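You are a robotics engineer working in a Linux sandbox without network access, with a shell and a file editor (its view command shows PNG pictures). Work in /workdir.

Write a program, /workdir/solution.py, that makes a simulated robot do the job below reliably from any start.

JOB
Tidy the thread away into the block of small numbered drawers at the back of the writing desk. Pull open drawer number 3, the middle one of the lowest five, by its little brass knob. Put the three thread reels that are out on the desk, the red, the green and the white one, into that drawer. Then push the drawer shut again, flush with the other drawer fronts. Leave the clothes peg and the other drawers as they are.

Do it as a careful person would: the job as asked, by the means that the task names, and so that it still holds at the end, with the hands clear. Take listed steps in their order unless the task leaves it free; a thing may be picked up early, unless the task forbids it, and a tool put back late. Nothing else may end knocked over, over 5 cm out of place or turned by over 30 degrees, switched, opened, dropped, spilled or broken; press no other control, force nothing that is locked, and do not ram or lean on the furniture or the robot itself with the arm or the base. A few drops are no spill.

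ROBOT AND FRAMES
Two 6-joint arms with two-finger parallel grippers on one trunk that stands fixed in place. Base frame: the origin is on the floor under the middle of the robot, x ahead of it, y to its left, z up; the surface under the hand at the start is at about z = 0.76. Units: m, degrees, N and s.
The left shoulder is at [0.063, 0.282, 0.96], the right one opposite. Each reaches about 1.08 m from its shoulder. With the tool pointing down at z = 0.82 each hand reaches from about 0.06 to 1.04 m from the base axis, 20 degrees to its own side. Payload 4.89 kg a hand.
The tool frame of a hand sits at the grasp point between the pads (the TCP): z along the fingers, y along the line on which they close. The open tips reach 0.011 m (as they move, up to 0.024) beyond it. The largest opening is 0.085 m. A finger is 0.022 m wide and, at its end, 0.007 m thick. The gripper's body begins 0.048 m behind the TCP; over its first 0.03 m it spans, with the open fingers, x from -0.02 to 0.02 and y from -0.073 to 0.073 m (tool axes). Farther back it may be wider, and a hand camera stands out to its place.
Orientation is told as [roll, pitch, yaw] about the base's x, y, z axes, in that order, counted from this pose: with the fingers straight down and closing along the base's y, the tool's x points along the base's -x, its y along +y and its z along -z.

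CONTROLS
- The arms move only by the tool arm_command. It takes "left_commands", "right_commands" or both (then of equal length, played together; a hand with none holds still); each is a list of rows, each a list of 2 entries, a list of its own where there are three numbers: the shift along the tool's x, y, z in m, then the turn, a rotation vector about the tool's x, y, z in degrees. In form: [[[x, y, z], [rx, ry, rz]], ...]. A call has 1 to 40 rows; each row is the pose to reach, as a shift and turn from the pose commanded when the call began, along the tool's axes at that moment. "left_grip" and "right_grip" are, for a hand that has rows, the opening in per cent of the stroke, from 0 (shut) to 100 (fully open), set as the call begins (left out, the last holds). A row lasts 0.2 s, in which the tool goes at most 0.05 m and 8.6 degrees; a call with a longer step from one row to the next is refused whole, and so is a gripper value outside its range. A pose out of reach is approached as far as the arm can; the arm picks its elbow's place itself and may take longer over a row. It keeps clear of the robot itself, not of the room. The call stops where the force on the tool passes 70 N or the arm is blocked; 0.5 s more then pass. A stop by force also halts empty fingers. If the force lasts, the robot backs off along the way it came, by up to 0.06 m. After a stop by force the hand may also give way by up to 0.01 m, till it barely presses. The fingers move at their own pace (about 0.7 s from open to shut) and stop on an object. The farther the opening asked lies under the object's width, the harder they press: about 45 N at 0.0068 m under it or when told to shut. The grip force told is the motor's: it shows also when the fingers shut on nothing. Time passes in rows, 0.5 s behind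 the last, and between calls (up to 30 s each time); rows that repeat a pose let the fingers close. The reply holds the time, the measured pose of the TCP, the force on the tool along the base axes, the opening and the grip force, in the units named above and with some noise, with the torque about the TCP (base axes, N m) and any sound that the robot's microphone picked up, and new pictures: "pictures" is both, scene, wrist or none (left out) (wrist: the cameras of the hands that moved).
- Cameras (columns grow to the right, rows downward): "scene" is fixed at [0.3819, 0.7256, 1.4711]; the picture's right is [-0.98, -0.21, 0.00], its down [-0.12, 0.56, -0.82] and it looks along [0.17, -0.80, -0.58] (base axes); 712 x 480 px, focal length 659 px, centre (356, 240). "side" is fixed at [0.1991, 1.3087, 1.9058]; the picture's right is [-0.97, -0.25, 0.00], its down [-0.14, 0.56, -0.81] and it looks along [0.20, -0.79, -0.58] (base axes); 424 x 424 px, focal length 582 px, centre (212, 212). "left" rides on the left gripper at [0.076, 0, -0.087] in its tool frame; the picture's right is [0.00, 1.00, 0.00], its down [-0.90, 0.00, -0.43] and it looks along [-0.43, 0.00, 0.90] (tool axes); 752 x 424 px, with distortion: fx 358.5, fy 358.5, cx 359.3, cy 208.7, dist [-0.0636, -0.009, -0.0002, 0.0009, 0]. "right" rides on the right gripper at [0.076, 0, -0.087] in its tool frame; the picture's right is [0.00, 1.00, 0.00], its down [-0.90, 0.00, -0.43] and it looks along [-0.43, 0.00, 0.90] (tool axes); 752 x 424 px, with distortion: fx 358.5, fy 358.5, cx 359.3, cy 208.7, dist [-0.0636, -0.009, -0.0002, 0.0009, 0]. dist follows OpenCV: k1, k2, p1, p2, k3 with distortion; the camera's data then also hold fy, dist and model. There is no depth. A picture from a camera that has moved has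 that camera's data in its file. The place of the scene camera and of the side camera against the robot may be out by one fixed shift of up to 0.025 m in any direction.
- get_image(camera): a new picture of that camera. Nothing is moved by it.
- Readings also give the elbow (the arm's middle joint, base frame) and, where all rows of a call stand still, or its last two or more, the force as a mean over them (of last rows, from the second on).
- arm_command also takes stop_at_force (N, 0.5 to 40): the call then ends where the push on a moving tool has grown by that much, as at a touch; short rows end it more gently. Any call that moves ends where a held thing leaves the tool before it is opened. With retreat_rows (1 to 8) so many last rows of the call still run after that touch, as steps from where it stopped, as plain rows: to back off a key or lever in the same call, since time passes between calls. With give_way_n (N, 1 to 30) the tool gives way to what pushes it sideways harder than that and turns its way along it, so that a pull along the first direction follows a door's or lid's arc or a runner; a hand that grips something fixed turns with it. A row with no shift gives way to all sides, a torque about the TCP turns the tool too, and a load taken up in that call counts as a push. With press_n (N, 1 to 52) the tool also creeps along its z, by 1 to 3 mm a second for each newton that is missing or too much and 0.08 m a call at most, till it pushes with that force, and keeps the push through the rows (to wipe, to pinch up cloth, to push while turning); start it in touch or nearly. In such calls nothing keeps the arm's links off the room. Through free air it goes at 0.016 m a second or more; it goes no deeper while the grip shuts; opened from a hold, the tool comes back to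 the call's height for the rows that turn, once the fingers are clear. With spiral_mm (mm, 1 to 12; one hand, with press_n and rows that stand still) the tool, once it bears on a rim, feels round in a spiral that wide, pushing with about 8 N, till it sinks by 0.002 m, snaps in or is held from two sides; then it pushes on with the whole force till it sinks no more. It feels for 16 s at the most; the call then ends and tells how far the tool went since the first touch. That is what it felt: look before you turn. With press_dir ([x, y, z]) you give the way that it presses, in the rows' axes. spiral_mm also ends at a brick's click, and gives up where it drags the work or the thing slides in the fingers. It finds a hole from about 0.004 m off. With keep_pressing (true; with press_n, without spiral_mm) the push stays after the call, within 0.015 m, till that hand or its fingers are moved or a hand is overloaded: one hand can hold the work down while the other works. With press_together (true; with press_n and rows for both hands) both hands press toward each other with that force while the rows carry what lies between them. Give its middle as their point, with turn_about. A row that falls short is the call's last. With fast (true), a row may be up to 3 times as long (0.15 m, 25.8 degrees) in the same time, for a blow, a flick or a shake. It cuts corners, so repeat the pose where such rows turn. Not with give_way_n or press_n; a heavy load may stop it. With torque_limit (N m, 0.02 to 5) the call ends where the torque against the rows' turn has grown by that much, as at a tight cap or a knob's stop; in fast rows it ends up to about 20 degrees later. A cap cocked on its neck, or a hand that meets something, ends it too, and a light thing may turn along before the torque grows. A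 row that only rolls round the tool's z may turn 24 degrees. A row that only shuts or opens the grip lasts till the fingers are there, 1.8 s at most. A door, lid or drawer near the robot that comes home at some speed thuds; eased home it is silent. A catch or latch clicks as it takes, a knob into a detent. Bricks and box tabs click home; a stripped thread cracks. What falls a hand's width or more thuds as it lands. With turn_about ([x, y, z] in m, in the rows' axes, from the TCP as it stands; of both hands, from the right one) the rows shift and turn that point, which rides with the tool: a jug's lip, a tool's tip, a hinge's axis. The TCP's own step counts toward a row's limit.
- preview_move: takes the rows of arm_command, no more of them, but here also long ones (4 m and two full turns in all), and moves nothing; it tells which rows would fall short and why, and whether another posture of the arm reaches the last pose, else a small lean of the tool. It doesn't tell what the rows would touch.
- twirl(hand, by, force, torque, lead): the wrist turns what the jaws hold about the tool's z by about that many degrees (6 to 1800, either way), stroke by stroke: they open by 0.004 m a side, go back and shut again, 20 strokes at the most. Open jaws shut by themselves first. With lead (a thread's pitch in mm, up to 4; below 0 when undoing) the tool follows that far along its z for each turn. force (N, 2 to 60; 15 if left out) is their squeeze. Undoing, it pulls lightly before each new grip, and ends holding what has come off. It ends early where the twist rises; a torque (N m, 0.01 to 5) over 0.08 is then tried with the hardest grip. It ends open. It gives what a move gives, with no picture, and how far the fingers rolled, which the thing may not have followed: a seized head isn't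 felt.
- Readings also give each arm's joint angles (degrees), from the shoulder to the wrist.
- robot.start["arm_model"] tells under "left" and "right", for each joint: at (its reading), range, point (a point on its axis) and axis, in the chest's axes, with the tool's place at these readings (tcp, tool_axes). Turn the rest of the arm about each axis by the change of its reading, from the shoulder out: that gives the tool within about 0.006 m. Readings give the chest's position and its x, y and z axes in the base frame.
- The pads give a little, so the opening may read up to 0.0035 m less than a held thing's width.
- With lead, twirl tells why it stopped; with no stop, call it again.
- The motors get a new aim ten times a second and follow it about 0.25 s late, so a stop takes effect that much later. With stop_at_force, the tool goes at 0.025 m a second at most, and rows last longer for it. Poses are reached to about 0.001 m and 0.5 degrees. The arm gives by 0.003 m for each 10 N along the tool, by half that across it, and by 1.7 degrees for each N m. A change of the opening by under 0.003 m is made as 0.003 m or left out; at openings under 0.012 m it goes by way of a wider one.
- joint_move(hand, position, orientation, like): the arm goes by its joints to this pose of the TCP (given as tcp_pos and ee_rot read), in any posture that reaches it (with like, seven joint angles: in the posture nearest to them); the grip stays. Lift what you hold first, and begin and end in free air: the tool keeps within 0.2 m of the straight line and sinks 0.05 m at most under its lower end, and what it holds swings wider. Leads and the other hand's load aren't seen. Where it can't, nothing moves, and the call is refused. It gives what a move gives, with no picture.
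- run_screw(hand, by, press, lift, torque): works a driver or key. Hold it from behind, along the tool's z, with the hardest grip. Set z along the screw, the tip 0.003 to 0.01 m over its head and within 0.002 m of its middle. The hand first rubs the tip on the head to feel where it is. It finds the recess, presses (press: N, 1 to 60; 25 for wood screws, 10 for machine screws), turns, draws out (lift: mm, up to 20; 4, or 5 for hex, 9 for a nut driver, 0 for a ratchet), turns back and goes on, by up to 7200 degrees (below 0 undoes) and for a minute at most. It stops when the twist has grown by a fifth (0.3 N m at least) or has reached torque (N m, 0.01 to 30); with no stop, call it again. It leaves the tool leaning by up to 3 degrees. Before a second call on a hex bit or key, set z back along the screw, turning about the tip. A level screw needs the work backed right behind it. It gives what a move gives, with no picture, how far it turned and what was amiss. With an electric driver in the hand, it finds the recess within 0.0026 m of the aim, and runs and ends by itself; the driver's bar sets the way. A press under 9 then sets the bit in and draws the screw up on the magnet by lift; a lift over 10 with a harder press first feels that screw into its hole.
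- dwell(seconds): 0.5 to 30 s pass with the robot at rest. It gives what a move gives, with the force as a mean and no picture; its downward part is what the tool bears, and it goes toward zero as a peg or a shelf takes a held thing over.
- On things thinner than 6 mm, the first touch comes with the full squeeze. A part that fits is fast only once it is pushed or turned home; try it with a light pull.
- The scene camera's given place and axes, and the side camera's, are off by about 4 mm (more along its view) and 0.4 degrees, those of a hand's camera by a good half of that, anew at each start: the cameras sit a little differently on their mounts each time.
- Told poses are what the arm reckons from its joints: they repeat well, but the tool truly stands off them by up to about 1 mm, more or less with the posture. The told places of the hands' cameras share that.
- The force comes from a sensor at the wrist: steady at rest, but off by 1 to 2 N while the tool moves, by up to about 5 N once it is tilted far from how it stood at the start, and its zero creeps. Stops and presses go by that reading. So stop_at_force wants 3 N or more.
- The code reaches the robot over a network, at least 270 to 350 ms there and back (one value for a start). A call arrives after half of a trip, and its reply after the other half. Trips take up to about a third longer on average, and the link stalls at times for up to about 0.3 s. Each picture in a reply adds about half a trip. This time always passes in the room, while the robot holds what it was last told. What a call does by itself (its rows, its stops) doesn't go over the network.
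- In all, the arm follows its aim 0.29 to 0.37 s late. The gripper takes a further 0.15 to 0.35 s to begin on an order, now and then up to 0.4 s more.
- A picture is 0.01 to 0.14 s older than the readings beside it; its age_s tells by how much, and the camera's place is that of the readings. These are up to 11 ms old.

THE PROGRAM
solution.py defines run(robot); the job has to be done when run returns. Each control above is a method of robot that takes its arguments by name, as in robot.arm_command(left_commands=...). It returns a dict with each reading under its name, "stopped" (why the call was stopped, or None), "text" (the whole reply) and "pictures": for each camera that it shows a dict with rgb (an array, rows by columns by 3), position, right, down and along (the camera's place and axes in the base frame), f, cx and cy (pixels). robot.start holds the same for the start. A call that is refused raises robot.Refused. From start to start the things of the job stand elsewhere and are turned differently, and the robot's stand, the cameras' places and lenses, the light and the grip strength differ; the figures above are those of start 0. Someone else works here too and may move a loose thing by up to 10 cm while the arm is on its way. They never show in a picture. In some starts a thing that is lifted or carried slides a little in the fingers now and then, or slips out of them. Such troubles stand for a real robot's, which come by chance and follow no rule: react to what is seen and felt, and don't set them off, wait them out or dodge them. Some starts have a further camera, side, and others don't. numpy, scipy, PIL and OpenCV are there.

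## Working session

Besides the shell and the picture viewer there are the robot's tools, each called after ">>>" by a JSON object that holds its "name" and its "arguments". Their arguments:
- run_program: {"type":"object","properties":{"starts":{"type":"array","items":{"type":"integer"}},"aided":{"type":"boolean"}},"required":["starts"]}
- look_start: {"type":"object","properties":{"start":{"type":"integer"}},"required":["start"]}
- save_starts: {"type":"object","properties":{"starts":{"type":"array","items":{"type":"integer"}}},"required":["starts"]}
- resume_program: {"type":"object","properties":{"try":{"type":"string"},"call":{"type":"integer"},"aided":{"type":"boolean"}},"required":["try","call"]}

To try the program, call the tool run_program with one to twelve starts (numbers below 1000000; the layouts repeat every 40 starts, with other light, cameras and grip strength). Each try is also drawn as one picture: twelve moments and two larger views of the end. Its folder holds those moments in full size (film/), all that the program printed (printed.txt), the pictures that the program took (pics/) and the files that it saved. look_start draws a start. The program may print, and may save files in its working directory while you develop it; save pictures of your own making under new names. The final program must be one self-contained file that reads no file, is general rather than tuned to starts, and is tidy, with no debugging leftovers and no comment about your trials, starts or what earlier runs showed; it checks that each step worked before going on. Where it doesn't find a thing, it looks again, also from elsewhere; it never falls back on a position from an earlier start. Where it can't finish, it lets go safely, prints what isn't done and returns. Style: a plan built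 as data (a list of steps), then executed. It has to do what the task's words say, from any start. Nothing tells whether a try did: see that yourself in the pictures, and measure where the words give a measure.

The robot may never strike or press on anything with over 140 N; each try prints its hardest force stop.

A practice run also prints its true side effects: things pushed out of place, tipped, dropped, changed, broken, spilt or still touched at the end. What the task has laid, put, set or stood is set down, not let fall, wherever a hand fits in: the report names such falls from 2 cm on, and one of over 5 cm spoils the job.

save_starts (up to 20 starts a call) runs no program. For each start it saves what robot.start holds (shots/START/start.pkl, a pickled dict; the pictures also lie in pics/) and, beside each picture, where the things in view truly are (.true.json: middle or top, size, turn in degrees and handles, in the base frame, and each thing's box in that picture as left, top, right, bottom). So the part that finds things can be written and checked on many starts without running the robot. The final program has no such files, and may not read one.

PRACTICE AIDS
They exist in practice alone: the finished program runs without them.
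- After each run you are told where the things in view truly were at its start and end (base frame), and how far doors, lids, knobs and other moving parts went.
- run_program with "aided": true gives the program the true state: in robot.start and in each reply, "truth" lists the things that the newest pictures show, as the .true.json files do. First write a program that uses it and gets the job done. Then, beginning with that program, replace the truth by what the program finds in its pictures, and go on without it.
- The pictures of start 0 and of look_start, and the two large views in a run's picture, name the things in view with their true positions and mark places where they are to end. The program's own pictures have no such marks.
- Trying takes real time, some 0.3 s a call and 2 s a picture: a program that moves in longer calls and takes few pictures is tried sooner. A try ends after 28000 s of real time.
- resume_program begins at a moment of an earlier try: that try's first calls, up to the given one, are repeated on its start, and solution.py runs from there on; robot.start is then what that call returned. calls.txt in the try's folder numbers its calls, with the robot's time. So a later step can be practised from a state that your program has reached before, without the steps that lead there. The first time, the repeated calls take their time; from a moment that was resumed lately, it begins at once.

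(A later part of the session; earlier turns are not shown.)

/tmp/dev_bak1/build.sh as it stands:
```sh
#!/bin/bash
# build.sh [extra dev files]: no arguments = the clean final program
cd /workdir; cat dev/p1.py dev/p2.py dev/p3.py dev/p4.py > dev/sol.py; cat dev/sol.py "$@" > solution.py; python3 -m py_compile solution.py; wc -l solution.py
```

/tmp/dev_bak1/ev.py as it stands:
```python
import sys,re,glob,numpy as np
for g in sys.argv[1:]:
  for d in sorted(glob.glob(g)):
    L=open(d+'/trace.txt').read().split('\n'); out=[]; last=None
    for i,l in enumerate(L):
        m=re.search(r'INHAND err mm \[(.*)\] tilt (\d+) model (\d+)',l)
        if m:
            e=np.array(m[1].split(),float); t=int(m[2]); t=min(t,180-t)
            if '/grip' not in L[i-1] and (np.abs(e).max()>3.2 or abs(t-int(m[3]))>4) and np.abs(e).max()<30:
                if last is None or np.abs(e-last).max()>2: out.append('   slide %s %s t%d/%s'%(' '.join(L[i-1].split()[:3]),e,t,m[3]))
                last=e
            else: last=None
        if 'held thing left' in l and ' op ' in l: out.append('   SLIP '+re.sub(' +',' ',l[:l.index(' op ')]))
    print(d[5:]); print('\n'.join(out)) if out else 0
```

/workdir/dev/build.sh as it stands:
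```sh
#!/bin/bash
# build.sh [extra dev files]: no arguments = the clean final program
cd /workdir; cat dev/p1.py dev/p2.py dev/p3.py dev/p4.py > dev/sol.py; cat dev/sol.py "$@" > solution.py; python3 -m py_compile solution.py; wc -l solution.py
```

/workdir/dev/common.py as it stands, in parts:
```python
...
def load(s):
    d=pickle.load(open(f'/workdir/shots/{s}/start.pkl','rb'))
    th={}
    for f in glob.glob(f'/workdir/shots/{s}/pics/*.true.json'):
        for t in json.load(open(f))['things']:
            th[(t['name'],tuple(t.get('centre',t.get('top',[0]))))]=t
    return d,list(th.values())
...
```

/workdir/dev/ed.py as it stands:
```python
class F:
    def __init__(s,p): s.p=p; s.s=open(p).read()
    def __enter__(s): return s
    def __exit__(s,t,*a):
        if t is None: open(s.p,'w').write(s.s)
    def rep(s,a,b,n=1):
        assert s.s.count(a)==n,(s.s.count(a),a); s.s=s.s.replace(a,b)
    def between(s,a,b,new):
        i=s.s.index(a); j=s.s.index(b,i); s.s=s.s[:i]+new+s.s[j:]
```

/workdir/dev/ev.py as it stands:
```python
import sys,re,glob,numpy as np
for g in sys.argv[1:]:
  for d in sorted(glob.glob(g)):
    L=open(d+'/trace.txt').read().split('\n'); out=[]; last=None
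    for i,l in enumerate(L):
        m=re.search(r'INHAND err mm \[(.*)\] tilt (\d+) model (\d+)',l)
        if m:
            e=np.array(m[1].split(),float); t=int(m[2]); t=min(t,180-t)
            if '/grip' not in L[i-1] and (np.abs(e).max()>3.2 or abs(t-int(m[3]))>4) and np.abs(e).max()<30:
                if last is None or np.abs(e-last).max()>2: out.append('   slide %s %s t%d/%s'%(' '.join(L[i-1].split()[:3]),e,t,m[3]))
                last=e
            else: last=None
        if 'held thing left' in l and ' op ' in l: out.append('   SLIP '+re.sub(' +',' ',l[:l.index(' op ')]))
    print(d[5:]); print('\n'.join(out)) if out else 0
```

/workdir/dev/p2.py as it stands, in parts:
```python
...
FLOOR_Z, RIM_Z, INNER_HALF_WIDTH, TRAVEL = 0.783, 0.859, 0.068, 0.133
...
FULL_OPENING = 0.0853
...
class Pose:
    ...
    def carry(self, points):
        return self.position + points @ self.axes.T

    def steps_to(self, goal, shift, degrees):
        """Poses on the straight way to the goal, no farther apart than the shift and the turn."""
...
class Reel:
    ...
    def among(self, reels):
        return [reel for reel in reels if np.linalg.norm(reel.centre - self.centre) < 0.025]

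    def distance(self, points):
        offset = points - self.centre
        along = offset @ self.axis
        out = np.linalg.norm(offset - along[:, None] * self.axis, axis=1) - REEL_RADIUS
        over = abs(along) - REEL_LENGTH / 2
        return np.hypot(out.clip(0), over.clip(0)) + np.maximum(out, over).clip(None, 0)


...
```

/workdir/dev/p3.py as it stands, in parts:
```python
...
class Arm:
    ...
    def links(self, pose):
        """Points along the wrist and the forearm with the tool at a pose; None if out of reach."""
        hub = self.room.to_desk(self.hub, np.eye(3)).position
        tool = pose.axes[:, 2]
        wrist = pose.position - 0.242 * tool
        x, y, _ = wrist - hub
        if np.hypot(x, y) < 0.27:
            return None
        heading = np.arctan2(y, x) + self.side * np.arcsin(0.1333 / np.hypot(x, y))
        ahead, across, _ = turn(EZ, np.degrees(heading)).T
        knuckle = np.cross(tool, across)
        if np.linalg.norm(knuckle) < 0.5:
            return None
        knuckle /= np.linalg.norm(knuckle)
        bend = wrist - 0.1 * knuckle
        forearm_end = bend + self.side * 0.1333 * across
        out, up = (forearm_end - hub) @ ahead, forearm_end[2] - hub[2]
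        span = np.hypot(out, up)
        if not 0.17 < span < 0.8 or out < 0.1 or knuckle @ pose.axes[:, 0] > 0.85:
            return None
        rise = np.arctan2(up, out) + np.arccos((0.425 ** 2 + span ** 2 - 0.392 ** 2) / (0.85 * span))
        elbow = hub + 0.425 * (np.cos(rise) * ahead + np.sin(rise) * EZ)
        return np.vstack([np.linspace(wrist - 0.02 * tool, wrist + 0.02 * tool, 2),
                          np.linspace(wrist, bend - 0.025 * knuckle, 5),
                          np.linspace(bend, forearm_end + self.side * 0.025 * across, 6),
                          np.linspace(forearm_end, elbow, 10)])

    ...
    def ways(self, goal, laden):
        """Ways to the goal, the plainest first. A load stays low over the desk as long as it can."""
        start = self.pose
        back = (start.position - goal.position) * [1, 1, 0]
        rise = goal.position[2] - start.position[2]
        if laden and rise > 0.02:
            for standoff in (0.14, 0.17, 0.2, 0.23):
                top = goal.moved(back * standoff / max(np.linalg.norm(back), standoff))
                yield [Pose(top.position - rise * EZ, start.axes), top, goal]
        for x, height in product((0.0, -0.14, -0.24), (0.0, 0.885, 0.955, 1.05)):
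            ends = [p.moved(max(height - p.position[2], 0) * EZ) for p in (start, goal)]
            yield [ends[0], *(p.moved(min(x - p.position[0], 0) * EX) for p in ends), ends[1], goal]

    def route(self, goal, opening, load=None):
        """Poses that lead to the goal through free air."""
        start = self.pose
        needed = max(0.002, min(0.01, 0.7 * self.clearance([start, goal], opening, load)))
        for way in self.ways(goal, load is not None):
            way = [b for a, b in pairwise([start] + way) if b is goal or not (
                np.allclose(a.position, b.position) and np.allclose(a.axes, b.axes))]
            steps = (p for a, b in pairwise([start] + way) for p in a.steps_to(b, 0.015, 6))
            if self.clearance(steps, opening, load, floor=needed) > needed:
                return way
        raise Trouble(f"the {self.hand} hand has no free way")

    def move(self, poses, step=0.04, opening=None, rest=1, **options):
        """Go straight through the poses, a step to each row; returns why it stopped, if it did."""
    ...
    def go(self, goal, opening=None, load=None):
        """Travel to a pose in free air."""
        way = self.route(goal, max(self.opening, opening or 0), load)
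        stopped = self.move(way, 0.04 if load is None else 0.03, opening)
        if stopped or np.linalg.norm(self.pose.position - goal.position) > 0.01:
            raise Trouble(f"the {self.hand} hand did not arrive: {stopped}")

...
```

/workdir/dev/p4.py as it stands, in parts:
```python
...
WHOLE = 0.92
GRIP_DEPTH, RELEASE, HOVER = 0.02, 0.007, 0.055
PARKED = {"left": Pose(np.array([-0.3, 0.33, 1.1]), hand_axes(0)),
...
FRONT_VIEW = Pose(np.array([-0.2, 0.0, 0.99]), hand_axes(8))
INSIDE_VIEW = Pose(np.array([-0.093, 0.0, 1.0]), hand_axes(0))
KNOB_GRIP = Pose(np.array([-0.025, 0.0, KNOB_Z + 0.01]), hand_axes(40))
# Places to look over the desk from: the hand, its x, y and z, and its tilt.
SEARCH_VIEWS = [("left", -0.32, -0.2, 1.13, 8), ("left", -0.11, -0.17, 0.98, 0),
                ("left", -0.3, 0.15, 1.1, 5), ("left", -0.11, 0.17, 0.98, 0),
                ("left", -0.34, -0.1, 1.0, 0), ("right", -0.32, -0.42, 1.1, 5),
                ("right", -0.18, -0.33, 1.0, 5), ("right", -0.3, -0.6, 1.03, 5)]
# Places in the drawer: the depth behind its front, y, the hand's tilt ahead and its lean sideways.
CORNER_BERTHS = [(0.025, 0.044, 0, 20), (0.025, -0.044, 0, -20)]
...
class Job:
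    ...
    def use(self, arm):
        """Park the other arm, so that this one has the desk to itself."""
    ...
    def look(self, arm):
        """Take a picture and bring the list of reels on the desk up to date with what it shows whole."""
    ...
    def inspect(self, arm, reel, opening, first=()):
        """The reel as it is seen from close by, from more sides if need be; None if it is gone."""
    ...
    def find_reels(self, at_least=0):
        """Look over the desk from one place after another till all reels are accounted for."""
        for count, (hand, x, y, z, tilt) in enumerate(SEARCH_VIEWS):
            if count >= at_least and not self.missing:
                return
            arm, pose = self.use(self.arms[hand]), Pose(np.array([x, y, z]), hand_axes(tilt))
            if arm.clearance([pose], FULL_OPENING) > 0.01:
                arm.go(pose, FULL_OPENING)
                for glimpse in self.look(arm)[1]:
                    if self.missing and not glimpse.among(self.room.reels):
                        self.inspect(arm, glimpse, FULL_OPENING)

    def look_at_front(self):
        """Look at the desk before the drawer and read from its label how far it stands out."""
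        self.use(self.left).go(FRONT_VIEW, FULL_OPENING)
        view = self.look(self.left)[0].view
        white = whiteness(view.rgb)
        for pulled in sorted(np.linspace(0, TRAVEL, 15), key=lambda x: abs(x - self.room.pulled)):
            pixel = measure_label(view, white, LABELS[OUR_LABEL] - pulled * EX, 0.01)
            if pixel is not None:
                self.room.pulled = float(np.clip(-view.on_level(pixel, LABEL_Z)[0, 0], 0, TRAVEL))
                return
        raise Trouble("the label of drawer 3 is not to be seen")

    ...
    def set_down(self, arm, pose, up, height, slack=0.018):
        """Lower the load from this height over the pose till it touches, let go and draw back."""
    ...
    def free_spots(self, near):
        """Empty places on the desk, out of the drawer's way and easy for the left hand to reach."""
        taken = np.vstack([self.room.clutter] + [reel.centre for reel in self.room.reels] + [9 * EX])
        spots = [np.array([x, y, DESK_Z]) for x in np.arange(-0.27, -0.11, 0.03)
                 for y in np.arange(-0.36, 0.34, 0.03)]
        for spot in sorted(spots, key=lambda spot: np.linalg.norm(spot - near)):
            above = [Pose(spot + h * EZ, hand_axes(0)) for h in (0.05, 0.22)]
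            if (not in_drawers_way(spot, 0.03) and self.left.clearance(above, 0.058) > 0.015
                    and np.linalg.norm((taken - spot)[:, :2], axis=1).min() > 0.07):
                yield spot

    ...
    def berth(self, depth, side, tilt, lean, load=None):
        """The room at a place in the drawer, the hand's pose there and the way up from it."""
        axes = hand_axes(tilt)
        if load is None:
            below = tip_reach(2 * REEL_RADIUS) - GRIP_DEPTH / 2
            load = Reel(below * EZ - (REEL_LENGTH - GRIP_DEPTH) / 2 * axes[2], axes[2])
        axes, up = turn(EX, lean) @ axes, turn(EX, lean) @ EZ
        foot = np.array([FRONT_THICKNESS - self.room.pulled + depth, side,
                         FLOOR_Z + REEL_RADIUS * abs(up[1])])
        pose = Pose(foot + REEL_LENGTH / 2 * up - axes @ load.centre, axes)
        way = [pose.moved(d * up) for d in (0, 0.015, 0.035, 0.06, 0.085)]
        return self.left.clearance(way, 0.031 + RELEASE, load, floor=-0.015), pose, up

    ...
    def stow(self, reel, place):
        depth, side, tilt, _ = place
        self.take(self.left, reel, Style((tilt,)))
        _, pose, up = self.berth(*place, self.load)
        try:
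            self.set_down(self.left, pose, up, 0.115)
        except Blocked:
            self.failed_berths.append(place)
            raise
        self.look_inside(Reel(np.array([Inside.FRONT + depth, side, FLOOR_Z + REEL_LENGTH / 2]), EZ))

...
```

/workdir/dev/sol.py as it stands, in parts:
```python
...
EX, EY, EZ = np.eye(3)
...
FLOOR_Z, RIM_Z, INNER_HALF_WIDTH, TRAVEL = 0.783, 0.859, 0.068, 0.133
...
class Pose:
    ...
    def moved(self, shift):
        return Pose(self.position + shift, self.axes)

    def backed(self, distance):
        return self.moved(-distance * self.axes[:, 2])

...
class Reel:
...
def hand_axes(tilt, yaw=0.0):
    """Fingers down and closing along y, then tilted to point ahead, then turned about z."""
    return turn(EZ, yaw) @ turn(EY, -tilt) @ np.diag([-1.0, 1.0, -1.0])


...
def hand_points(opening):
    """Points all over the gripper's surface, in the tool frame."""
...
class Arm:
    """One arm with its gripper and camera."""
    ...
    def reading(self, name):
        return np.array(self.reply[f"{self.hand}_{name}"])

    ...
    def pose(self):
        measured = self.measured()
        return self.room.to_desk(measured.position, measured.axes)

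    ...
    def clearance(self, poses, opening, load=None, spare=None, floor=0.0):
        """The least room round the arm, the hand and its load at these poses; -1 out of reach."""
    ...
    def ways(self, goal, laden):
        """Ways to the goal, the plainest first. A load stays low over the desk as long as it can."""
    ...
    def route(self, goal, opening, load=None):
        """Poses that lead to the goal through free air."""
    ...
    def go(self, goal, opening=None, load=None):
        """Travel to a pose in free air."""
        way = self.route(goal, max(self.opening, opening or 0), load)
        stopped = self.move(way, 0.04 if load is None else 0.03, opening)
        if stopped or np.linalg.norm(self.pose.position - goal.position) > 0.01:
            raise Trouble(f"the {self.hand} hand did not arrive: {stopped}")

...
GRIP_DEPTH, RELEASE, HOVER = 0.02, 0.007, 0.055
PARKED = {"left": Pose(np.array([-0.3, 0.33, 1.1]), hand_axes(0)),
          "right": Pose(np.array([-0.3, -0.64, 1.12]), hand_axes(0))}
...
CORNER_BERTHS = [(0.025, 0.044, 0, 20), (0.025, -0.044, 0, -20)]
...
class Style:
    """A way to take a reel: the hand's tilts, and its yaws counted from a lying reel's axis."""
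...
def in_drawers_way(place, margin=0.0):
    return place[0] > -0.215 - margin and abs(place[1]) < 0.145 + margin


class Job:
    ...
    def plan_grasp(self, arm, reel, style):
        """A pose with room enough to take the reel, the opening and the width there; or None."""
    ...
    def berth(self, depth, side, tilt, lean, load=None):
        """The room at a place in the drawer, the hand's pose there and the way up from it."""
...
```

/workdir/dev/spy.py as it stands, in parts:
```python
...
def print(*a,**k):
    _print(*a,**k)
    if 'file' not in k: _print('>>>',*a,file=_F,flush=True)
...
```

>>> {"name": "run_program", "arguments": {"starts": [1,6,7,10], "aided": true}}

```text
start 1: the program ran to its end; ended at 356 s after 140 calls; force stops 0; side effects: none; picture: runs/009_start1/film.png
truly, at the start (base frame, m): sewing drawer number three middle [0.798, 0.17, 0.815], slid to 0.0 (shut 0.0, open 0.133); thread reel middle [0.431, 0.136, 0.781], turned -145.0 degrees; thread reel middle [0.586, 0.183, 0.781], turned -112.0 degrees; thread reel middle [0.487, -0.305, 0.781], turned -4.0 degrees; sewing drawer number twelve middle [0.798, 0.35, 1.045], slid to 0.0 (shut 0.0, open 0.133); sewing drawer number thirteen middle [0.798, 0.17, 1.045], slid to 0.0 (shut 0.0, open 0.133); sewing drawer number fifteen middle [0.798, -0.187, 1.045], slid to 0.0 (shut 0.0, open 0.133); sewing drawer number eleven middle [0.798, 0.529, 1.045], slid to 0.0 (shut 0.0, open 0.133); sewing drawer number seven middle [0.798, 0.35, 0.93], slid to 0.0 (shut 0.0, open 0.133); thread reel middle [0.843, -0.16, 1.034], turned -92.0 degrees; sewing drawer number fourteen middle [0.798, -0.009, 1.045], slid to 0.0 (shut 0.0, open 0.133); desk fan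 vanes middle [0.703, -0.45, 1.025], turned to 0.0 degrees (shut 0.0, open 180.0); sewing drawer number eight middle [0.798, 0.17, 0.93], slid to 0.0 (shut 0.0, open 0.133); sewing drawer number ten middle [0.798, -0.187, 0.93], slid to 0.0 (shut 0.0, open 0.133); sewing drawer number six middle [0.798, 0.529, 0.93], slid to 0.0 (shut 0.0, open 0.133); sewing drawer number two middle [0.798, 0.35, 0.815], slid to 0.0 (shut 0.0, open 0.133)
truly, at the end (base frame, m): sewing drawer number three middle [0.798, 0.17, 0.815], slid to 0.0 (shut 0.0, open 0.133); thread reel middle [0.783, 0.219, 0.804], turned -142.0 degrees; thread reel middle [0.784, 0.125, 0.804], turned -71.0 degrees; thread reel middle [0.807, 0.173, 0.804], turned 69.0 degrees; desk fan vanes middle [0.703, -0.45, 1.025], turned to 0.0 degrees (shut 0.0, open 180.0); sewing drawer number eleven middle [0.798, 0.529, 1.045], slid to 0.0 (shut 0.0, open 0.133); desk fan speed dial middle [0.675, -0.45, 0.807], turned to 0.0 degrees (shut 0.0, open 120.0); sewing drawer number twelve middle [0.798, 0.35, 1.045], slid to 0.0 (shut 0.0, open 0.133); desk fan middle [0.745, -0.45, 0.959], turned -90.0 degrees; sewing drawer number six middle [0.798, 0.529, 0.93], slid to 0.0 (shut 0.0, open 0.133); sewing drawer number seven middle [0.798, 0.35, 0.93], slid to 0.0 (shut 0.0, open 0.133)
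truly, parts that move: sewing drawer number three slides from 0 (shut) to 133 (open) mm: 0 at the start, 0 to 132.6 on the way, 0 at the end; sewing drawer number twelve slides from 0 (shut) to 133 (open) mm: 0 at the start, 0 to 0 on the way, 0 at the end; sewing drawer number thirteen slides from 0 (shut) to 133 (open) mm: 0 at the start, 0 to 0 on the way, 0 at the end; sewing drawer number fifteen slides from 0 (shut) to 133 (open) mm: 0 at the start, 0 to 0 on the way, 0 at the end; sewing drawer number eleven slides from 0 (shut) to 133 (open) mm: 0 at the start, 0 to 0 on the way, 0 at the end; sewing drawer number seven slides from 0 (shut) to 133 (open) mm: 0 at the start, 0 to 0 on the way, 0 at the end; sewing drawer number fourteen slides from 0 (shut) to 133 (open) mm: 0 at the start, 0 to 0 on the way, 0 at the end; desk fan vanes turns from 0 (shut) to 180 (open) degrees: 0 at the start, 0 to 0 on the way, 0 at the end
Done: draw the hands back.
Done: find the block of drawers.
Done: measure where drawer 3 is.
Trying again: the reel slipped out of the fingers.
Done: clear the way and pull drawer 3 open.
Trying again: the fingers did not shut on the reel.
Trying again: the left hand did not arrive: stopped in row 13 (left hand): the held thing left the tool; the commanded pose is now the measured one.
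Done: put the three reels into the drawer.
Done: push the drawer shut.
Done: take the hands clear.

start 6: the program ran to its end; ended at 208 s after 78 calls; force stops 0; side effects: none; picture: runs/009_start6/film.png
truly, at the start (base frame, m): sewing drawer number three middle [0.948, 0.17, 0.815], slid to 0.0 (shut 0.0, open 0.133); thread reel middle [0.697, -0.012, 0.781], turned -120.0 degrees; thread reel middle [0.82, -0.051, 0.781], turned -156.0 degrees; thread reel middle [0.571, 0.071, 0.781], turned 26.0 degrees; clothes peg middle [0.703, -0.2, 0.765], turned -90.0 degrees; sewing drawer number fifteen middle [0.948, -0.187, 1.045], slid to 0.0 (shut 0.0, open 0.133); sewing drawer number twelve middle [0.948, 0.35, 1.045], slid to 0.0 (shut 0.0, open 0.133); desk fan vanes middle [0.853, -0.45, 1.025], turned to 0.0 degrees (shut 0.0, open 180.0)
truly, at the end (base frame, m): sewing drawer number three middle [0.948, 0.17, 0.815], slid to 0.0 (shut 0.0, open 0.133); thread reel middle [0.935, 0.127, 0.804], turned -120.0 degrees; thread reel middle [0.96, 0.175, 0.804], turned -156.0 degrees; thread reel middle [0.934, 0.218, 0.804], turned 24.0 degrees; desk fan vanes middle [0.853, -0.45, 1.025], turned to 0.0 degrees (shut 0.0, open 180.0); sewing drawer number eleven middle [0.948, 0.529, 1.045], slid to 0.0 (shut 0.0, open 0.133); sewing drawer number twelve middle [0.948, 0.35, 1.045], slid to 0.0 (shut 0.0, open 0.133); sewing drawer number six middle [0.948, 0.529, 0.93], slid to 0.0 (shut 0.0, open 0.133); sewing drawer number seven middle [0.948, 0.35, 0.93], slid to 0.0 (shut 0.0, open 0.133); desk fan speed dial middle [0.825, -0.45, 0.807], turned to 0.0 degrees (shut 0.0, open 120.0); desk fan middle [0.895, -0.45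, 0.959], turned -90.0 degrees
truly, parts that move: sewing drawer number three slides from 0 (shut) to 133 (open) mm: 0 at the start, 0 to 132.6 on the way, 0 at the end; sewing drawer number fifteen slides from 0 (shut) to 133 (open) mm: 0 at the start, 0 to 0 on the way, 0 at the end; sewing drawer number twelve slides from 0 (shut) to 133 (open) mm: 0 at the start, 0 to 0 on the way, 0 at the end; desk fan vanes turns from 0 (shut) to 180 (open) degrees: 0 at the start, 0 to 0 on the way, 0 at the end; desk fan speed dial turns from 0 (shut) to 120 (open) degrees: 0 at the start, 0 to 0 on the way, 0 at the end; sewing drawer number fourteen slides from 0 (shut) to 133 (open) mm: 0 at the start, 0 to 0 on the way, 0 at the end; sewing drawer number thirteen slides from 0 (shut) to 133 (open) mm: 0 at the start, 0 to 0 on the way, 0 at the end; sewing drawer number nine slides from 0 (shut) to 133 (open) mm: 0 at the start, 0 to 0 on the way, 0 at the end
Done: draw the hands back.
Done: find the block of drawers.
Done: measure where drawer 3 is.
Done: clear the way and pull drawer 3 open.
Done: put the three reels into the drawer.
Done: push the drawer shut.
Done: take the hands clear.

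start 7: the program ran to its end; ended at 278 s after 102 calls; force stops 0; side effects: none; picture: runs/009_start7/film.png
truly, at the start (base frame, m): sewing drawer number three middle [0.848, 0.02, 0.815], slid to 0.0 (shut 0.0, open 0.133); thread reel middle [0.698, -0.072, 0.781], turned 109.0 degrees; thread reel middle [0.64, -0.3, 0.781], turned 40.0 degrees; thread reel middle [0.712, -0.202, 0.781], turned -109.0 degrees; desk fan vanes middle [0.753, -0.6, 1.025], turned to 0.0 degrees (shut 0.0, open 180.0); sewing drawer number fifteen middle [0.848, -0.338, 1.045], slid to 0.0 (shut 0.0, open 0.133); sewing drawer number ten middle [0.848, -0.338, 0.93], slid to 0.0 (shut 0.0, open 0.133); clothes peg middle [0.682, -0.35, 0.765], turned -90.0 degrees; desk fan middle [0.795, -0.6, 0.959], turned -90.0 degrees; sewing drawer number fourteen middle [0.848, -0.159, 1.045], slid to 0.0 (shut 0.0, open 0.133); desk fan speed dial middle [0.725, -0.6, 0.807], turned to 0.0 degrees (shut 0.0, open 120.0); sewing drawer number five middle [0.848, -0.338, 0.815], slid to 0.0 (shut 0.0, open 0.133); sewing drawer number nine middle [0.848, -0.159, 0.93], slid to 0.0 (shut 0.0, open 0.133); sewing drawer number thirteen middle [0.848, 0.02, 1.045], slid to 0.0 (shut 0.0, open 0.133); sewing drawer number twelve middle [0.848, 0.199, 1.045], slid to 0.0 (shut 0.0, open 0.133)
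truly, at the end (base frame, m): sewing drawer number three middle [0.848, 0.02, 0.815], slid to 0.0 (shut 0.0, open 0.133); thread reel middle [0.833, 0.067, 0.804], turned 107.0 degrees; thread reel middle [0.834, -0.027, 0.804], turned 43.0 degrees; thread reel middle [0.86, 0.021, 0.804], turned -109.0 degrees; desk fan vanes middle [0.753, -0.6, 1.025], turned to 0.0 degrees (shut 0.0, open 180.0); sewing drawer number eleven middle [0.848, 0.378, 1.045], slid to 0.0 (shut 0.0, open 0.133); sewing drawer number twelve middle [0.848, 0.199, 1.045], slid to 0.0 (shut 0.0, open 0.133); sewing drawer number six middle [0.848, 0.378, 0.93], slid to 0.0 (shut 0.0, open 0.133); sewing drawer number seven middle [0.848, 0.199, 0.93], slid to 0.0 (shut 0.0, open 0.133); desk fan middle [0.795, -0.6, 0.959], turned -90.0 degrees; desk fan speed dial middle [0.725, -0.6, 0.807], turned to 0.0 degrees (shut 0.0, open 120.0)
truly, parts that move: sewing drawer number three slides from 0 (shut) to 133 (open) mm: 0 at the start, 0 to 132.6 on the way, 0 at the end; desk fan vanes turns from 0 (shut) to 180 (open) degrees: 0 at the start, 0 to 0 on the way, 0 at the end; sewing drawer number fifteen slides from 0 (shut) to 133 (open) mm: 0 at the start, 0 to 0 on the way, 0 at the end; sewing drawer number ten slides from 0 (shut) to 133 (open) mm: 0 at the start, 0 to 0 on the way, 0 at the end; sewing drawer number fourteen slides from 0 (shut) to 133 (open) mm: 0 at the start, 0 to 0 on the way, 0 at the end; desk fan speed dial turns from 0 (shut) to 120 (open) degrees: 0 at the start, 0 to 0 on the way, 0 at the end; sewing drawer number five slides from 0 (shut) to 133 (open) mm: 0 at the start, 0 to 0 on the way, 0 at the end; sewing drawer number nine slides from 0 (shut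) to 133 (open) mm: 0 at the start, 0 to 0 on the way, 0 at the end
Done: draw the hands back.
Done: find the block of drawers.
Done: measure where drawer 3 is.
Done: clear the way and pull drawer 3 open.
Done: put the three reels into the drawer.
Done: push the drawer shut.
Done: take the hands clear.

start 10: the program ran to its end; ended at 364 s after 139 calls; force stops 0; side effects: none; picture: runs/009_start10/film.png
truly, at the start (base frame, m): sewing drawer number three middle [0.798, 0.22, 0.815], slid to 0.0 (shut 0.0, open 0.133); thread reel middle [0.622, 0.144, 0.781], turned 120.0 degrees; thread reel middle [0.598, -0.054, 0.781], turned -134.0 degrees; thread reel middle [0.573, -0.175, 0.781], turned 33.0 degrees; sewing drawer number twelve middle [0.798, 0.399, 1.045], slid to 0.0 (shut 0.0, open 0.133); sewing drawer number thirteen middle [0.798, 0.22, 1.045], slid to 0.0 (shut 0.0, open 0.133); sewing drawer number fifteen middle [0.798, -0.138, 1.045], slid to 0.0 (shut 0.0, open 0.133); sewing drawer number seven middle [0.798, 0.399, 0.93], slid to 0.0 (shut 0.0, open 0.133); sewing drawer number eight middle [0.798, 0.22, 0.93], slid to 0.0 (shut 0.0, open 0.133); sewing drawer number fourteen middle [0.798, 0.041, 1.045], slid to 0.0 (shut 0.0, open 0.133); desk fan vanes middle [0.703, -0.4, 1.025], turned to 0.0 degrees (shut 0.0, open 180.0); sewing drawer number eleven middle [0.798, 0.579, 1.045], slid to 0.0 (shut 0.0, open 0.133); sewing drawer number ten middle [0.798, -0.138, 0.93], slid to 0.0 (shut 0.0, open 0.133); clothes peg middle [0.5, -0.241, 0.765], turned -90.0 degrees; sewing drawer number nine middle [0.798, 0.041, 0.93], slid to 0.0 (shut 0.0, open 0.133)
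truly, at the end (base frame, m): sewing drawer number three middle [0.798, 0.22, 0.815], slid to 0.0 (shut 0.0, open 0.133); thread reel middle [0.808, 0.221, 0.804], turned -158.0 degrees; thread reel middle [0.785, 0.268, 0.804], turned -133.0 degrees; thread reel middle [0.784, 0.173, 0.804], turned 33.0 degrees; desk fan vanes middle [0.703, -0.4, 1.025], turned to 0.0 degrees (shut 0.0, open 180.0); sewing drawer number eleven middle [0.798, 0.579, 1.045], slid to 0.0 (shut 0.0, open 0.133); desk fan speed dial middle [0.675, -0.4, 0.807], turned to 0.0 degrees (shut 0.0, open 120.0); desk fan middle [0.745, -0.4, 0.959], turned -90.0 degrees; sewing drawer number twelve middle [0.798, 0.399, 1.045], slid to 0.0 (shut 0.0, open 0.133); clothes peg middle [0.5, -0.241, 0.765], turned -90.0 degrees; sewing drawer number six middle [0.798, 0.579, 0.93], slid to 0.0 (shut 0.0, open 0.133); sewing drawer number seven middle [0.798, 0.399, 0.93], slid to 0.0 (shut 0.0, open 0.133)
truly, parts that move: sewing drawer number three slides from 0 (shut) to 133 (open) mm: 0 at the start, 0 to 132.6 on the way, 0 at the end; sewing drawer number twelve slides from 0 (shut) to 133 (open) mm: 0 at the start, 0 to 0 on the way, 0 at the end; sewing drawer number thirteen slides from 0 (shut) to 133 (open) mm: 0 at the start, 0 to 0 on the way, 0 at the end; sewing drawer number fifteen slides from 0 (shut) to 133 (open) mm: 0 at the start, 0 to 0 on the way, 0 at the end; sewing drawer number seven slides from 0 (shut) to 133 (open) mm: 0 at the start, 0 to 0 on the way, 0 at the end; sewing drawer number eight slides from 0 (shut) to 133 (open) mm: 0 at the start, 0 to 0 on the way, 0 at the end; sewing drawer number fourteen slides from 0 (shut) to 133 (open) mm: 0 at the start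, 0 to 0 on the way, 0 at the end; desk fan vanes turns from 0 (shut) to 180 (open) degrees: 0 at the start, 0 to 0 on the way, 0 at the end
Done: draw the hands back.
Done: find the block of drawers.
Done: measure where drawer 3 is.
Done: clear the way and pull drawer 3 open.
Trying again: the fingers did not shut on the reel.
Trying again: the left hand did not arrive: stopped in row 11 (left hand): the held thing left the tool; the commanded pose is now the measured one.
Done: put the three reels into the drawer.
Done: push the drawer shut.
Done: take the hands clear.
```

```bash
cd /workdir; python3 dev/ev.py 'runs/009*'; for s in 1 10; do grep -B5 -A14 "did not shut on the reel" runs/009_start$s/trace.txt | grep -v "look_at_front/go\|look_inside/go\|LOOK_AT\|LOOK_INS" | cut -c1-190; done
```

```text
009_start1
   SLIP  40.8 l open_drawer/shift/put_on_desk/set_down 9 [-0.2698 0.0901 0.835 ] [0.1, 0.3, 0.0]
   SLIP  165.0 l stow_reels/stow/set_down/go 22 [-0.1413 -0.1511 0.8626] [-1.0, 0.1, -0.1]
009_start10
   SLIP  169.0 l stow_reels/stow/set_down/go 19 [-0.1045 -0.0906 1.0498] [-9.7, 0.0, -0.2]
009_start6
009_start7
  84.0 l stow_reels/stow/take/inspect/go 9 [-0.3087 -0.0342  0.8606] [0.1, 0.1, -0.1] op 0.0581 F [0.4, -1.2, 0.9]  
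LOOK #9 (['L[-314.   82.] err[-0.9 -0. ] t89', 'U[-308.  -35.] err[-1.3 -0. ] t0'], 'known', 3, 'clutter', 260) cpu 0.9
  86.9 l stow_reels/stow/take/go 3 [-0.3079 -0.0343  0.8606] [0.1, 0.1, -0.1] op 0.0581 F [0.3, -0.8, 0.2]  
  90.3 l stow_reels/stow/take 13 [-0.3083 -0.0344  0.8055] [0.1, 0.1, -0.1] op 0.0581 F [-0.1, -0.3, 0.5]  
  93.3 l stow_reels/stow/take/grip 6 [-0.3083 -0.0344  0.8056] [0.1, 0.1, -0.1] op 0.0 F [-0.2, -0.2, 0.8]  
>>> Trying again: the fingers did not shut on the reel.
  94.9 l recover 4 [-0.3083 -0.0344  0.8056] [0.1, 0.1, -0.1] op 0.0 F [0.2, -0.6, 0.4]  
  98.2 l recover 12 [-0.3086 -0.0342  0.9058] [0.1, 0.1, -0.1] op 0.0 F [0.1, -0.4, -0.2]  
LOOK #10 ([], 'known', 2, 'clutter', 336) cpu 0.6
  106.9 l stow_reels/find_reels/go 11 [-0.3194 -0.2004  1.1302] [-0.1, -7.8, 0.0] op 0.0853 F [-0.4, -0.5, -0.3]  
LOOK #12 (['L[-315.   82.] err[-1.9 -0.4] t89', 'U[-252. -476.] err[-1.5 -0. ] t0', 'U[-308.  -98.] err[-1.3 -0.4] t0'], 'known', 3, 'clutter', 409) cpu 1.4
CHOOSE_BERTH #12 [ 0.025  0.044  0.    20.   ] cpu 0.0
  111.7 l stow_reels/stow/take/inspect/go 10 [-0.3079 -0.098   0.8606] [-0.1, -0.1, 0.0] op 0.0585 F [-0.3, -0.6, 0.2]  
LOOK #13 (['L[-314.   83.] err[-1.7  0.2] t89', 'U[-308.  -97.] err[-1.3  0.2] t0'], 'known', 3, 'clutter', 393) cpu 1.0
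  114.6 l stow_reels/stow/take/go 3 [-0.3079 -0.097   0.8604] [-0.1, -0.1, 0.0] op 0.0585 F [0.0, -1.0, 0.3]  
  118.1 l stow_reels/stow/take 13 [-0.3078 -0.0973  0.8048] [-0.1, -0.1, 0.0] op 0.0585 F [0.4, -0.8, 0.5]  
  86.5 l stow_reels/stow/take/inspect/go 13 [-0.1666 -0.3961  0.8611] [0.1, 0.1, -0.1] op 0.0577 F [0.1, 0.1, 0.3]  
LOOK #8 (['U[-142. -275.] err[-1.   1.2] t0', 'U[-165. -395.] err[0.7 1.8] t0', 'U[-119. -178.] err[1.4 3.4] t0'], 'known', 3, 'clutter', 163) cpu 1.0
  89.5 l stow_reels/stow/take/go 3 [-0.1657 -0.3949  0.8611] [0.0, 0.1, 0.0] op 0.0577 F [0.3, -0.3, 0.3]  
  93.0 l stow_reels/stow/take 13 [-0.1657 -0.3949  0.8051] [0.0, 0.1, -0.1] op 0.0577 F [0.5, 0.1, 0.7]  
  96.2 l stow_reels/stow/take/grip 6 [-0.1657 -0.3949  0.8053] [0.0, 0.1, -0.1] op 0.0 F [0.7, 0.2, 0.8]  
>>> Trying again: the fingers did not shut on the reel.
  97.9 l recover 4 [-0.1657 -0.3949  0.8053] [0.0, 0.1, -0.1] op 0.0 F [0.3, 0.0, 0.7]  
  101.3 l recover 12 [-0.166  -0.3947  0.9056] [0.0, 0.1, -0.1] op 0.0 F [0.6, -0.1, 0.1]  
LOOK #9 (['U[-142. -274.] err[-0.6  1.8] t0', 'U[-120. -180.] err[-0.   1.8] t0'], 'known', 2, 'clutter', 238) cpu 1.0
  112.0 l stow_reels/find_reels/go 11 [-0.3203 -0.1997  1.1303] [0.0, -7.8, 0.3] op 0.085 F [0.4, 0.7, -0.2]  
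LOOK #11 (['U[-117. -381.] err[0.1 0.8] t0', 'U[-141. -275.] err[-0.4  0.8] t0', 'U[-120. -181.] err[-0.   0.8] t0'], 'known', 3, 'clutter', 320) cpu 1.4
CHOOSE_BERTH #11 [ 0.025  0.044  0.    20.   ] cpu 0.0
  117.1 l stow_reels/stow/take/inspect/go 11 [-0.1412 -0.2757  0.8607] [-0.3, -0.1, 0.0] op 0.0585 F [-0.1, 0.6, 0.0]  
LOOK #12 (['U[-117. -380.] err[0.1 1.8] t0', 'U[-141. -274.] err[0.  1.8] t0', 'U[-120. -180.] err[-0.   1.4] t0'], 'known', 3, 'clutter', 320) cpu 1.0
  120.2 l stow_reels/stow/take/go 3 [-0.1405 -0.2741  0.8607] [-0.2, -0.1, 0.0] op 0.0585 F [0.0, 0.0, -0.1]  
  123.7 l stow_reels/stow/take 13 [-0.1413 -0.2747  0.8052] [-0.2, -0.1, 0.0] op 0.0585 F [0.0, 0.0, 0.1]  
```

```bash
cd /workdir; grep -B4 -A8 "held thing left.*comma " runs/009_start10/trace.txt | cut -c1-200 | grep -v INHAND; cat > dev/t13.py <<'E'
import sys,pickle,time; sys.path.insert(0,'dev')
from sol import *
from multiprocessing import Pool
np.set_printoptions(precision=3,suppress=True,linewidth=200)
class R: start=pickle.load(open('shots/0/start.pkl','rb'))
def setpose(arm,p,op):
    d=arm.room.desk
    arm.reply=dict(arm.reply); arm.reply[arm.hand+'_tcp_pos']=p.position+[d[0],d[1],0]; arm.reply[arm.hand+'_opening']=op
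    arm.reply[arm.hand+'_ee_rot']=Rotation.from_matrix(p.axes@hand_axes(0).T).as_euler('xyz',degrees=True)
def one(k):
    g=np.random.default_rng(k); j=Job(R); r=j.room
    r.desk=np.array([g.choice([.688,.738,.788,.838,.888]),g.choice([.02,.07,.12,.17,.22]),0]); r.pulled=TRAVEL
    place=[*CORNER_BERTHS,(.05,0,14,0)][k%3]
    while 1:
        reel=Reel(np.array([g.uniform(-.33,-.05),g.uniform(-.48,.2),.781]),EZ); r.reels=[reel]
        p=j.plan_grasp(j.left,reel,Style(place[2:3]))
        if p and not in_drawers_way(reel.centre,-.04): break
    gr=p[0]; r.reels=[]; load=Reel(gr.axes.T@(reel.centre-gr.position),gr.axes.T@EZ)
    setpose(j.left,gr.backed(HOVER),.031); _,pose,up=j.berth(*place,load); t=time.process_time()
    goal=pose.moved(.115*up)
    try: w=j.left.route(goal,.031,load)
    except Trouble: return k%3,reel.centre,9,0,0,0
    return k%3,reel.centre,max(p.position[2] for p in w),len(w),time.process_time()-t,j.left.clearance([goal],.031,load)
if __name__=='__main__':
    O=Pool(2).map(one,range(300))
    for b in range(3): print(b,np.unique(np.round([o[2] for o in O if o[0]==b],2),return_counts=True),max(o[4] for o in O),np.median([o[5] for o in O if o[0]==b]))
    print([(o[0],o[1][:2]) for o in O if o[2]>1][:12])
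E
python3 dev/t13.py
```

```text
0 (array([0.94, 0.96, 1.05, 9.  ]), array([93,  1,  3,  3])) 0.15896655299999995 0.014986774411468262
1 (array([0.94, 0.96, 1.05]), array([98,  1,  1])) 0.15896655299999995 0.014986774411468262
2 (array([0.94]), array([100])) 0.15896655299999995 0.007419333456016898
[(0, array([-0.264,  0.065])), (1, array([-0.067, -0.291])), (0, array([-0.159, -0.114])), (0, array([-0.309, -0.306])), (0, array([-0.097,  0.147])), (0, array([-0.087,  0.129])), (0, array([-0.085,  0.181]))]
```

```bash
cd /workdir; grep -B3 "held thing left.* op \| op .*held thing left" runs/009_start10/trace.txt | cut -c1-130 | grep -v INHAND; python3 - <<'E'
import sys; sys.path.insert(0,'dev')
import t13
from t13 import *
orig=Arm.route
def route(s,goal,op,load=None):
    try: w=orig(s,goal,op,load); bad=max(p.position[2] for p in w)>1
    except Trouble: bad=True; w=None
    if bad:
        print(s.room.desk[:2],s.pose.position,s.reading('ee_rot'),'ends %.4f %.4f'%(s.clearance([s.pose],op,load),s.clearance([goal],op,load)))
        for way in list(s.ways(goal,True))[1:3]: print('    ',np.array([s.clearance(a.steps_to(b,.015,6),op,load) for a,b in pairwise([s.pose]+way)]))
    if w is None: raise Trouble
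    return w
Arm.route=route
for k in range(300): one(k)
E
```

```text
  164.0 l stow_reels/stow/take/grip 6 [-0.1198 -0.1798  0.8049] [0.0, -0.1, -0.1] op 0.0304 F [0.3, 0.4, 0.6]  
  166.0 l stow_reels/stow/take 5 [-0.1199 -0.1798  0.8602] [0.0, -0.1, -0.1] op 0.0304 F [0.7, 0.1, -1.1]  
  169.0 l stow_reels/stow/set_down/go 19 [-0.1045 -0.0906  1.0498] [-9.7, 0.0, -0.2] op 0.0 F [-0.6, -0.2, 0.4] STOP stopped in ro
[0.888 0.02 ] [-0.264  0.065  0.86 ] [0. 0. 0.] ends 0.0650 -1.0000
     [ 0.065  0.077 -1.   ]
     [ 0.065  0.077 -1.   ]
[0.738 0.22 ] [-0.067 -0.291  0.86 ] [0. 0. 0.] ends 0.0125 0.0150
     [0.003 0.015 0.003]
     [0.003 0.    0.003]
[0.888 0.02 ] [-0.159 -0.114  0.86 ] [ 0.  0. 20.] ends 0.0174 -1.0000
     [ 0.017 -1.    -1.   ]
     [ 0.017 -1.    -1.   ]
[0.888 0.02 ] [-0.309 -0.306  0.86 ] [0. 0. 0.] ends 0.0650 -1.0000
     [ 0.046 -1.    -1.   ]
     [ 0.065 -1.    -1.   ]
[0.738 0.22 ] [-0.097  0.147  0.86 ] [ 0.  0. 40.] ends 0.0193 0.0150
     [0.019 0.022 0.009]
     [0.019 0.022 0.009]
[0.788 0.07 ] [-0.087  0.129  0.86 ] [ 0.  0. 60.] ends 0.0206 0.0150
     [0.021 0.02  0.008]
     [0.021 0.02  0.008]
[0.688 0.02 ] [-0.085  0.181  0.86 ] [ 0.  0. 40.] ends 0.0121 0.0150
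     [0.008 0.009 0.007]
     [0.012 0.003 0.007]
```

```bash
cd /workdir; python3 - <<'E'
import sys; sys.path.insert(0,'dev')
from t13 import *
from common import load as ld
from collections import Counter
C=Counter()
for s in range(40):
    d,th=ld(s); k=[t for t in th if t['name']=='sewing drawer number three']
    if k: C[(round(k[0]['handles'][0][0]+.02,2),round(k[0]['handles'][0][1],2))]+=1
print(sorted(C.items()))
j=Job(R); r=j.room; r.desk=np.array([.738,.22,0]); r.pulled=TRAVEL
reel=Reel(np.array([-.12,-.18,.781]),EZ); gr=j.plan_grasp(j.left,reel,Style((0,)))[0]
place=PARKED['right'].position; r.parked=[(place - [0.25, 0.1, 0.05], place + [0.08, 0.1, 0.35])]
load=Reel(gr.axes.T@(reel.centre-gr.position),gr.axes.T@EZ); setpose(j.left,gr.backed(HOVER),.0304)
_,pose,up=j.berth(*CORNER_BERTHS[1],load); goal=pose.moved(.115*up); s=j.left
for way in list(s.ways(goal,True))[:8]: print(way[1].position,np.array([s.clearance(a.steps_to(b,.015,6),.0304,load) for a,b in pairwise([s.pose]+way)]))
for p in list(s.ways(goal,True))[1][1].steps_to(goal,.015,6):
    P=hand_points(.03); d=r.distance(p.carry(P)); print(p.position,'%.4f'%d.min(),P[d.argmin()],p.carry(P)[d.argmin()])
E
```

```text
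[((0.69, 0.02), 1), ((0.69, 0.07), 3), ((0.69, 0.12), 2), ((0.69, 0.17), 2), ((0.74, 0.02), 1), ((0.74, 0.07), 2), ((0.74, 0.17), 2), ((0.74, 0.22), 1), ((0.79, 0.02), 3), ((0.79, 0.07), 2), ((0.79, 0.12), 3), ((0.79, 0.17), 4), ((0.79, 0.22), 1), ((0.84, 0.02), 3), ((0.84, 0.07), 1), ((0.84, 0.17), 2), ((0.84, 0.22), 2), ((0.89, 0.02), 1), ((0.89, 0.12), 2), ((0.89, 0.17), 2)]
[-0.111 -0.127  0.939] [0.007 0.011 0.01 ]
[-0.116 -0.157  0.939] [0.025 0.03  0.01 ]
[-0.12  -0.18   0.939] [0.04 0.04 0.01]
[-0.12  -0.18   0.939] [0.04 0.04 0.01]
[-0.12 -0.18  0.86] [0.04  0.04  0.    0.015 0.015]
[-0.12  -0.18   0.885] [0.043 0.047 0.    0.015 0.015]
[-0.12  -0.18   0.955] [0.04  0.04  0.01  0.013 0.013]
[-0.12 -0.18  1.05] [0.04  0.065 0.033 0.033 0.013]
[-0.114 -0.143  0.939] 0.0497 [-0.055 -0.017 -0.081] [-0.059 -0.131  1.021]
[-0.111 -0.129  0.939] 0.0451 [0.008 0.028 0.017] [-0.119 -0.109  0.913]
[-0.109 -0.115  0.939] 0.0392 [0.011 0.022 0.023] [-0.12  -0.102  0.91 ]
[-0.107 -0.101  0.939] 0.0365 [0.011 0.022 0.023] [-0.118 -0.088  0.91 ]
[-0.104 -0.087  0.939] 0.0305 [-0.055  0.017 -0.119] [-0.049 -0.03   1.045]
[-0.102 -0.073  0.939] 0.0225 [-0.055  0.017 -0.119] [-0.047 -0.016  1.045]
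[-0.1   -0.059  0.939] 0.0197 [-0.055  0.017 -0.111] [-0.045 -0.005  1.038]
[-0.097 -0.045  0.939] 0.0174 [-0.055  0.009 -0.111] [-0.042  0.001  1.041]
[-0.095 -0.031  0.939] 0.0150 [-0.055 -0.009 -0.111] [-0.04  -0.001  1.047]
[-0.093 -0.017  0.939] 0.0127 [-0.055 -0.017 -0.111] [-0.038  0.005  1.049]
[-0.09  -0.003  0.939] 0.0103 [-0.055 -0.017 -0.089] [-0.035  0.011  1.028]
[-0.088  0.011  0.939] 0.0150 [-0.055 -0.017 -0.081] [-0.033  0.023  1.021]
```

```bash
cd /workdir; python3 - <<'E'
import sys; sys.path.insert(0,'dev')
from ed import F
with F('dev/p3.py') as f:
    f.rep("min(0.01, 0.7 * self.clearance","min(0.006, 0.6 * self.clearance")
    f.rep("0.17 < span < 0.8 or","0.17 < span < 0.81 or")
    f.rep('''                top = goal.moved(back * standoff / max(np.linalg.norm(back), standoff))
''','''                top = goal.moved(back * standoff / max(np.linalg.norm(back), standoff))
                top = top.moved(min(-0.11 - top.position[0], 0) * EX)
''')
    f.rep("        stopped = self.move(way, 0.04 if load is None else 0.03, opening)","        way = [pose for corner in way[:-1] for pose in (corner, corner)] + [goal]\n        stopped = self.move(way, 0.04 if load is None else 0.03, opening)")
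    f.rep('"""Travel to a pose in free air."""','"""Travel to a pose in free air, pausing at the corners so as not to cut them."""')
with F('dev/p4.py') as f:
    f.rep("(0, 0.015, 0.035, 0.06, 0.085)]","(0, 0.015, 0.035, 0.06, 0.085, OVER_DRAWER)]")
    f.rep("pose, up, 0.115)","pose, up, OVER_DRAWER)")
    f.rep("GRIP_DEPTH, RELEASE, HOVER = 0.02, 0.007, 0.055","GRIP_DEPTH, RELEASE, HOVER, OVER_DRAWER = 0.02, 0.007, 0.055, 0.115")
    f.rep("np.arange(-0.27, -0.11, 0.03)","np.arange(-0.22, -0.12, 0.03)")
E
bash dev/build.sh dev/spy.py; python3 dev/t13.py; python3 - <<'E'
import sys; sys.path.insert(0,'dev')
from t13 import *
from common import load as ld
import inspect,sol
for s in range(40):
    d,th=ld(s); k=[t for t in th if t['name']=='sewing drawer number three']
    if k and k[0]['handles'][0][0]>.8: print(s,k[0]['handles'][0][:2],end='; ')
print()
src=inspect.getsource(Arm.links); import textwrap
exec(textwrap.dedent(src).replace("    if not 0.17","    print('%.3f'%span,end=' ')\n    if not 0.17"),sol.__dict__); 
j=Job(R); r=j.room; r.desk=np.array([.888,.02,0]); r.pulled=TRAVEL
for pl in [*CORNER_BERTHS,(.05,0,14,0)]:
    c,pose,up=j.berth(*pl)
    for h in (0,.115): sol.links(j.left,pose.moved(h*up))
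    print(c)
for p in (INSIDE_VIEW,FRONT_VIEW,KNOB_GRIP): sol.links(j.left,p)
for h,x,y,z,t in SEARCH_VIEWS: sol.links(j.arms[h],Pose(np.array([x,y,z]),hand_axes(t)))
E
```

```text
1235 solution.py
0 (array([0.94, 9.  ]), array([97,  3])) 0.07290214599999989 0.014986774411468262
1 (array([0.94]), array([100])) 0.07290214599999989 0.014986774411468262
2 (array([0.94]), array([100])) 0.07290214599999989 0.007419333456016898
[(0, array([-0.264,  0.065])), (0, array([-0.159, -0.114])), (0, array([-0.309, -0.306]))]
4 [0.818, 0.17]; 6 [0.868, 0.17]; 9 [0.818, 0.07]; 11 [0.818, 0.02]; 12 [0.868, 0.17]; 14 [0.818, 0.17]; 19 [0.818, 0.22]; 28 [0.868, 0.12]; 31 [0.868, 0.02]; 32 [0.818, 0.02]; 36 [0.818, 0.22]; 38 [0.868, 0.12]; 39 [0.818, 0.02]; 
0.767 0.812 -1.0
0.712 0.718 0.0037101881223532973
0.705 0.727 0.007419333456016898
0.779 0.657 0.671 0.766 0.848 0.584 0.694 0.650 0.525 0.590 0.514 
```

```bash
cd /workdir; python3 - <<'E'
import sys; sys.path.insert(0,'dev')
from ed import F
with F('dev/p4.py') as f:
    f.rep("(0, 0.015, 0.035, 0.06, 0.085, OVER_DRAWER)]","(0, 0.015, 0.035, 0.06, OVER_DRAWER)]")
    f.rep("0.055, 0.115","0.055, 0.09")
    f.rep('''        try:
            self.set_down(self.left''','''        entry = Pose(np.array([pose.position[0], 0.0, RIM_Z + 0.072]), hand_axes(tilt))
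        self.left.go(entry, load=self.load)
        try:
            self.set_down(self.left''')
    f.between("# Places to look over","# Places in the drawer",'''# Places to look over the desk from: the hand's x, y and z, and its tilt.
SEARCH_VIEWS = [(-0.32, -0.2, 1.13, 8), (-0.11, -0.17, 0.97, 0), (-0.3, 0.15, 1.1, 5),
                (-0.11, 0.17, 0.97, 0), (-0.34, -0.1, 1.0, 0), (-0.32, -0.42, 1.1, 5),
                (-0.18, -0.33, 1.0, 5), (-0.3, -0.6, 1.03, 5)]
''')
    f.between("        for count, (hand, x, y","    def look_at_front",'''        for count, (*place, tilt) in enumerate(SEARCH_VIEWS):
            if count >= at_least and not self.missing:
                return
            pose = Pose(np.array(place), hand_axes(tilt))
            arm = self.left if place[1] > -0.3 and self.left.links(pose) is not None else self.right
            if self.use(arm).clearance([pose], FULL_OPENING) > 0.01:
                arm.go(pose, FULL_OPENING)
                for glimpse in self.look(arm)[1]:
                    if self.missing and not glimpse.among(self.room.reels):
                        self.inspect(arm, glimpse, FULL_OPENING)

''')
with F('dev/t13.py') as f:
    f.rep("    goal=pose.moved(.115*up)\n    try: w=j.left.route(goal,.031,load)\n","""    goal=Pose(np.array([pose.position[0], 0.0, RIM_Z + 0.072]), hand_axes(place[2]))
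    try:
        w=j.left.route(goal,.031,load); setpose(j.left,goal,.031); w2=j.left.route(pose.moved(.09*up),.031,load); assert len(w2)<=2
        setpose(j.left,pose.moved(.09*up),.038); j.left.route(INSIDE_VIEW,FULL_OPENING)
""")
E
bash dev/build.sh dev/spy.py; python3 dev/t13.py
```

```text
1237 solution.py
0 (array([0.93]), array([100])) 0.0812566609999994 0.00799999999999998
1 (array([0.93]), array([100])) 0.0812566609999994 0.00799999999999998
2 (array([0.93]), array([100])) 0.0812566609999994 0.009003332525672652
[]
```

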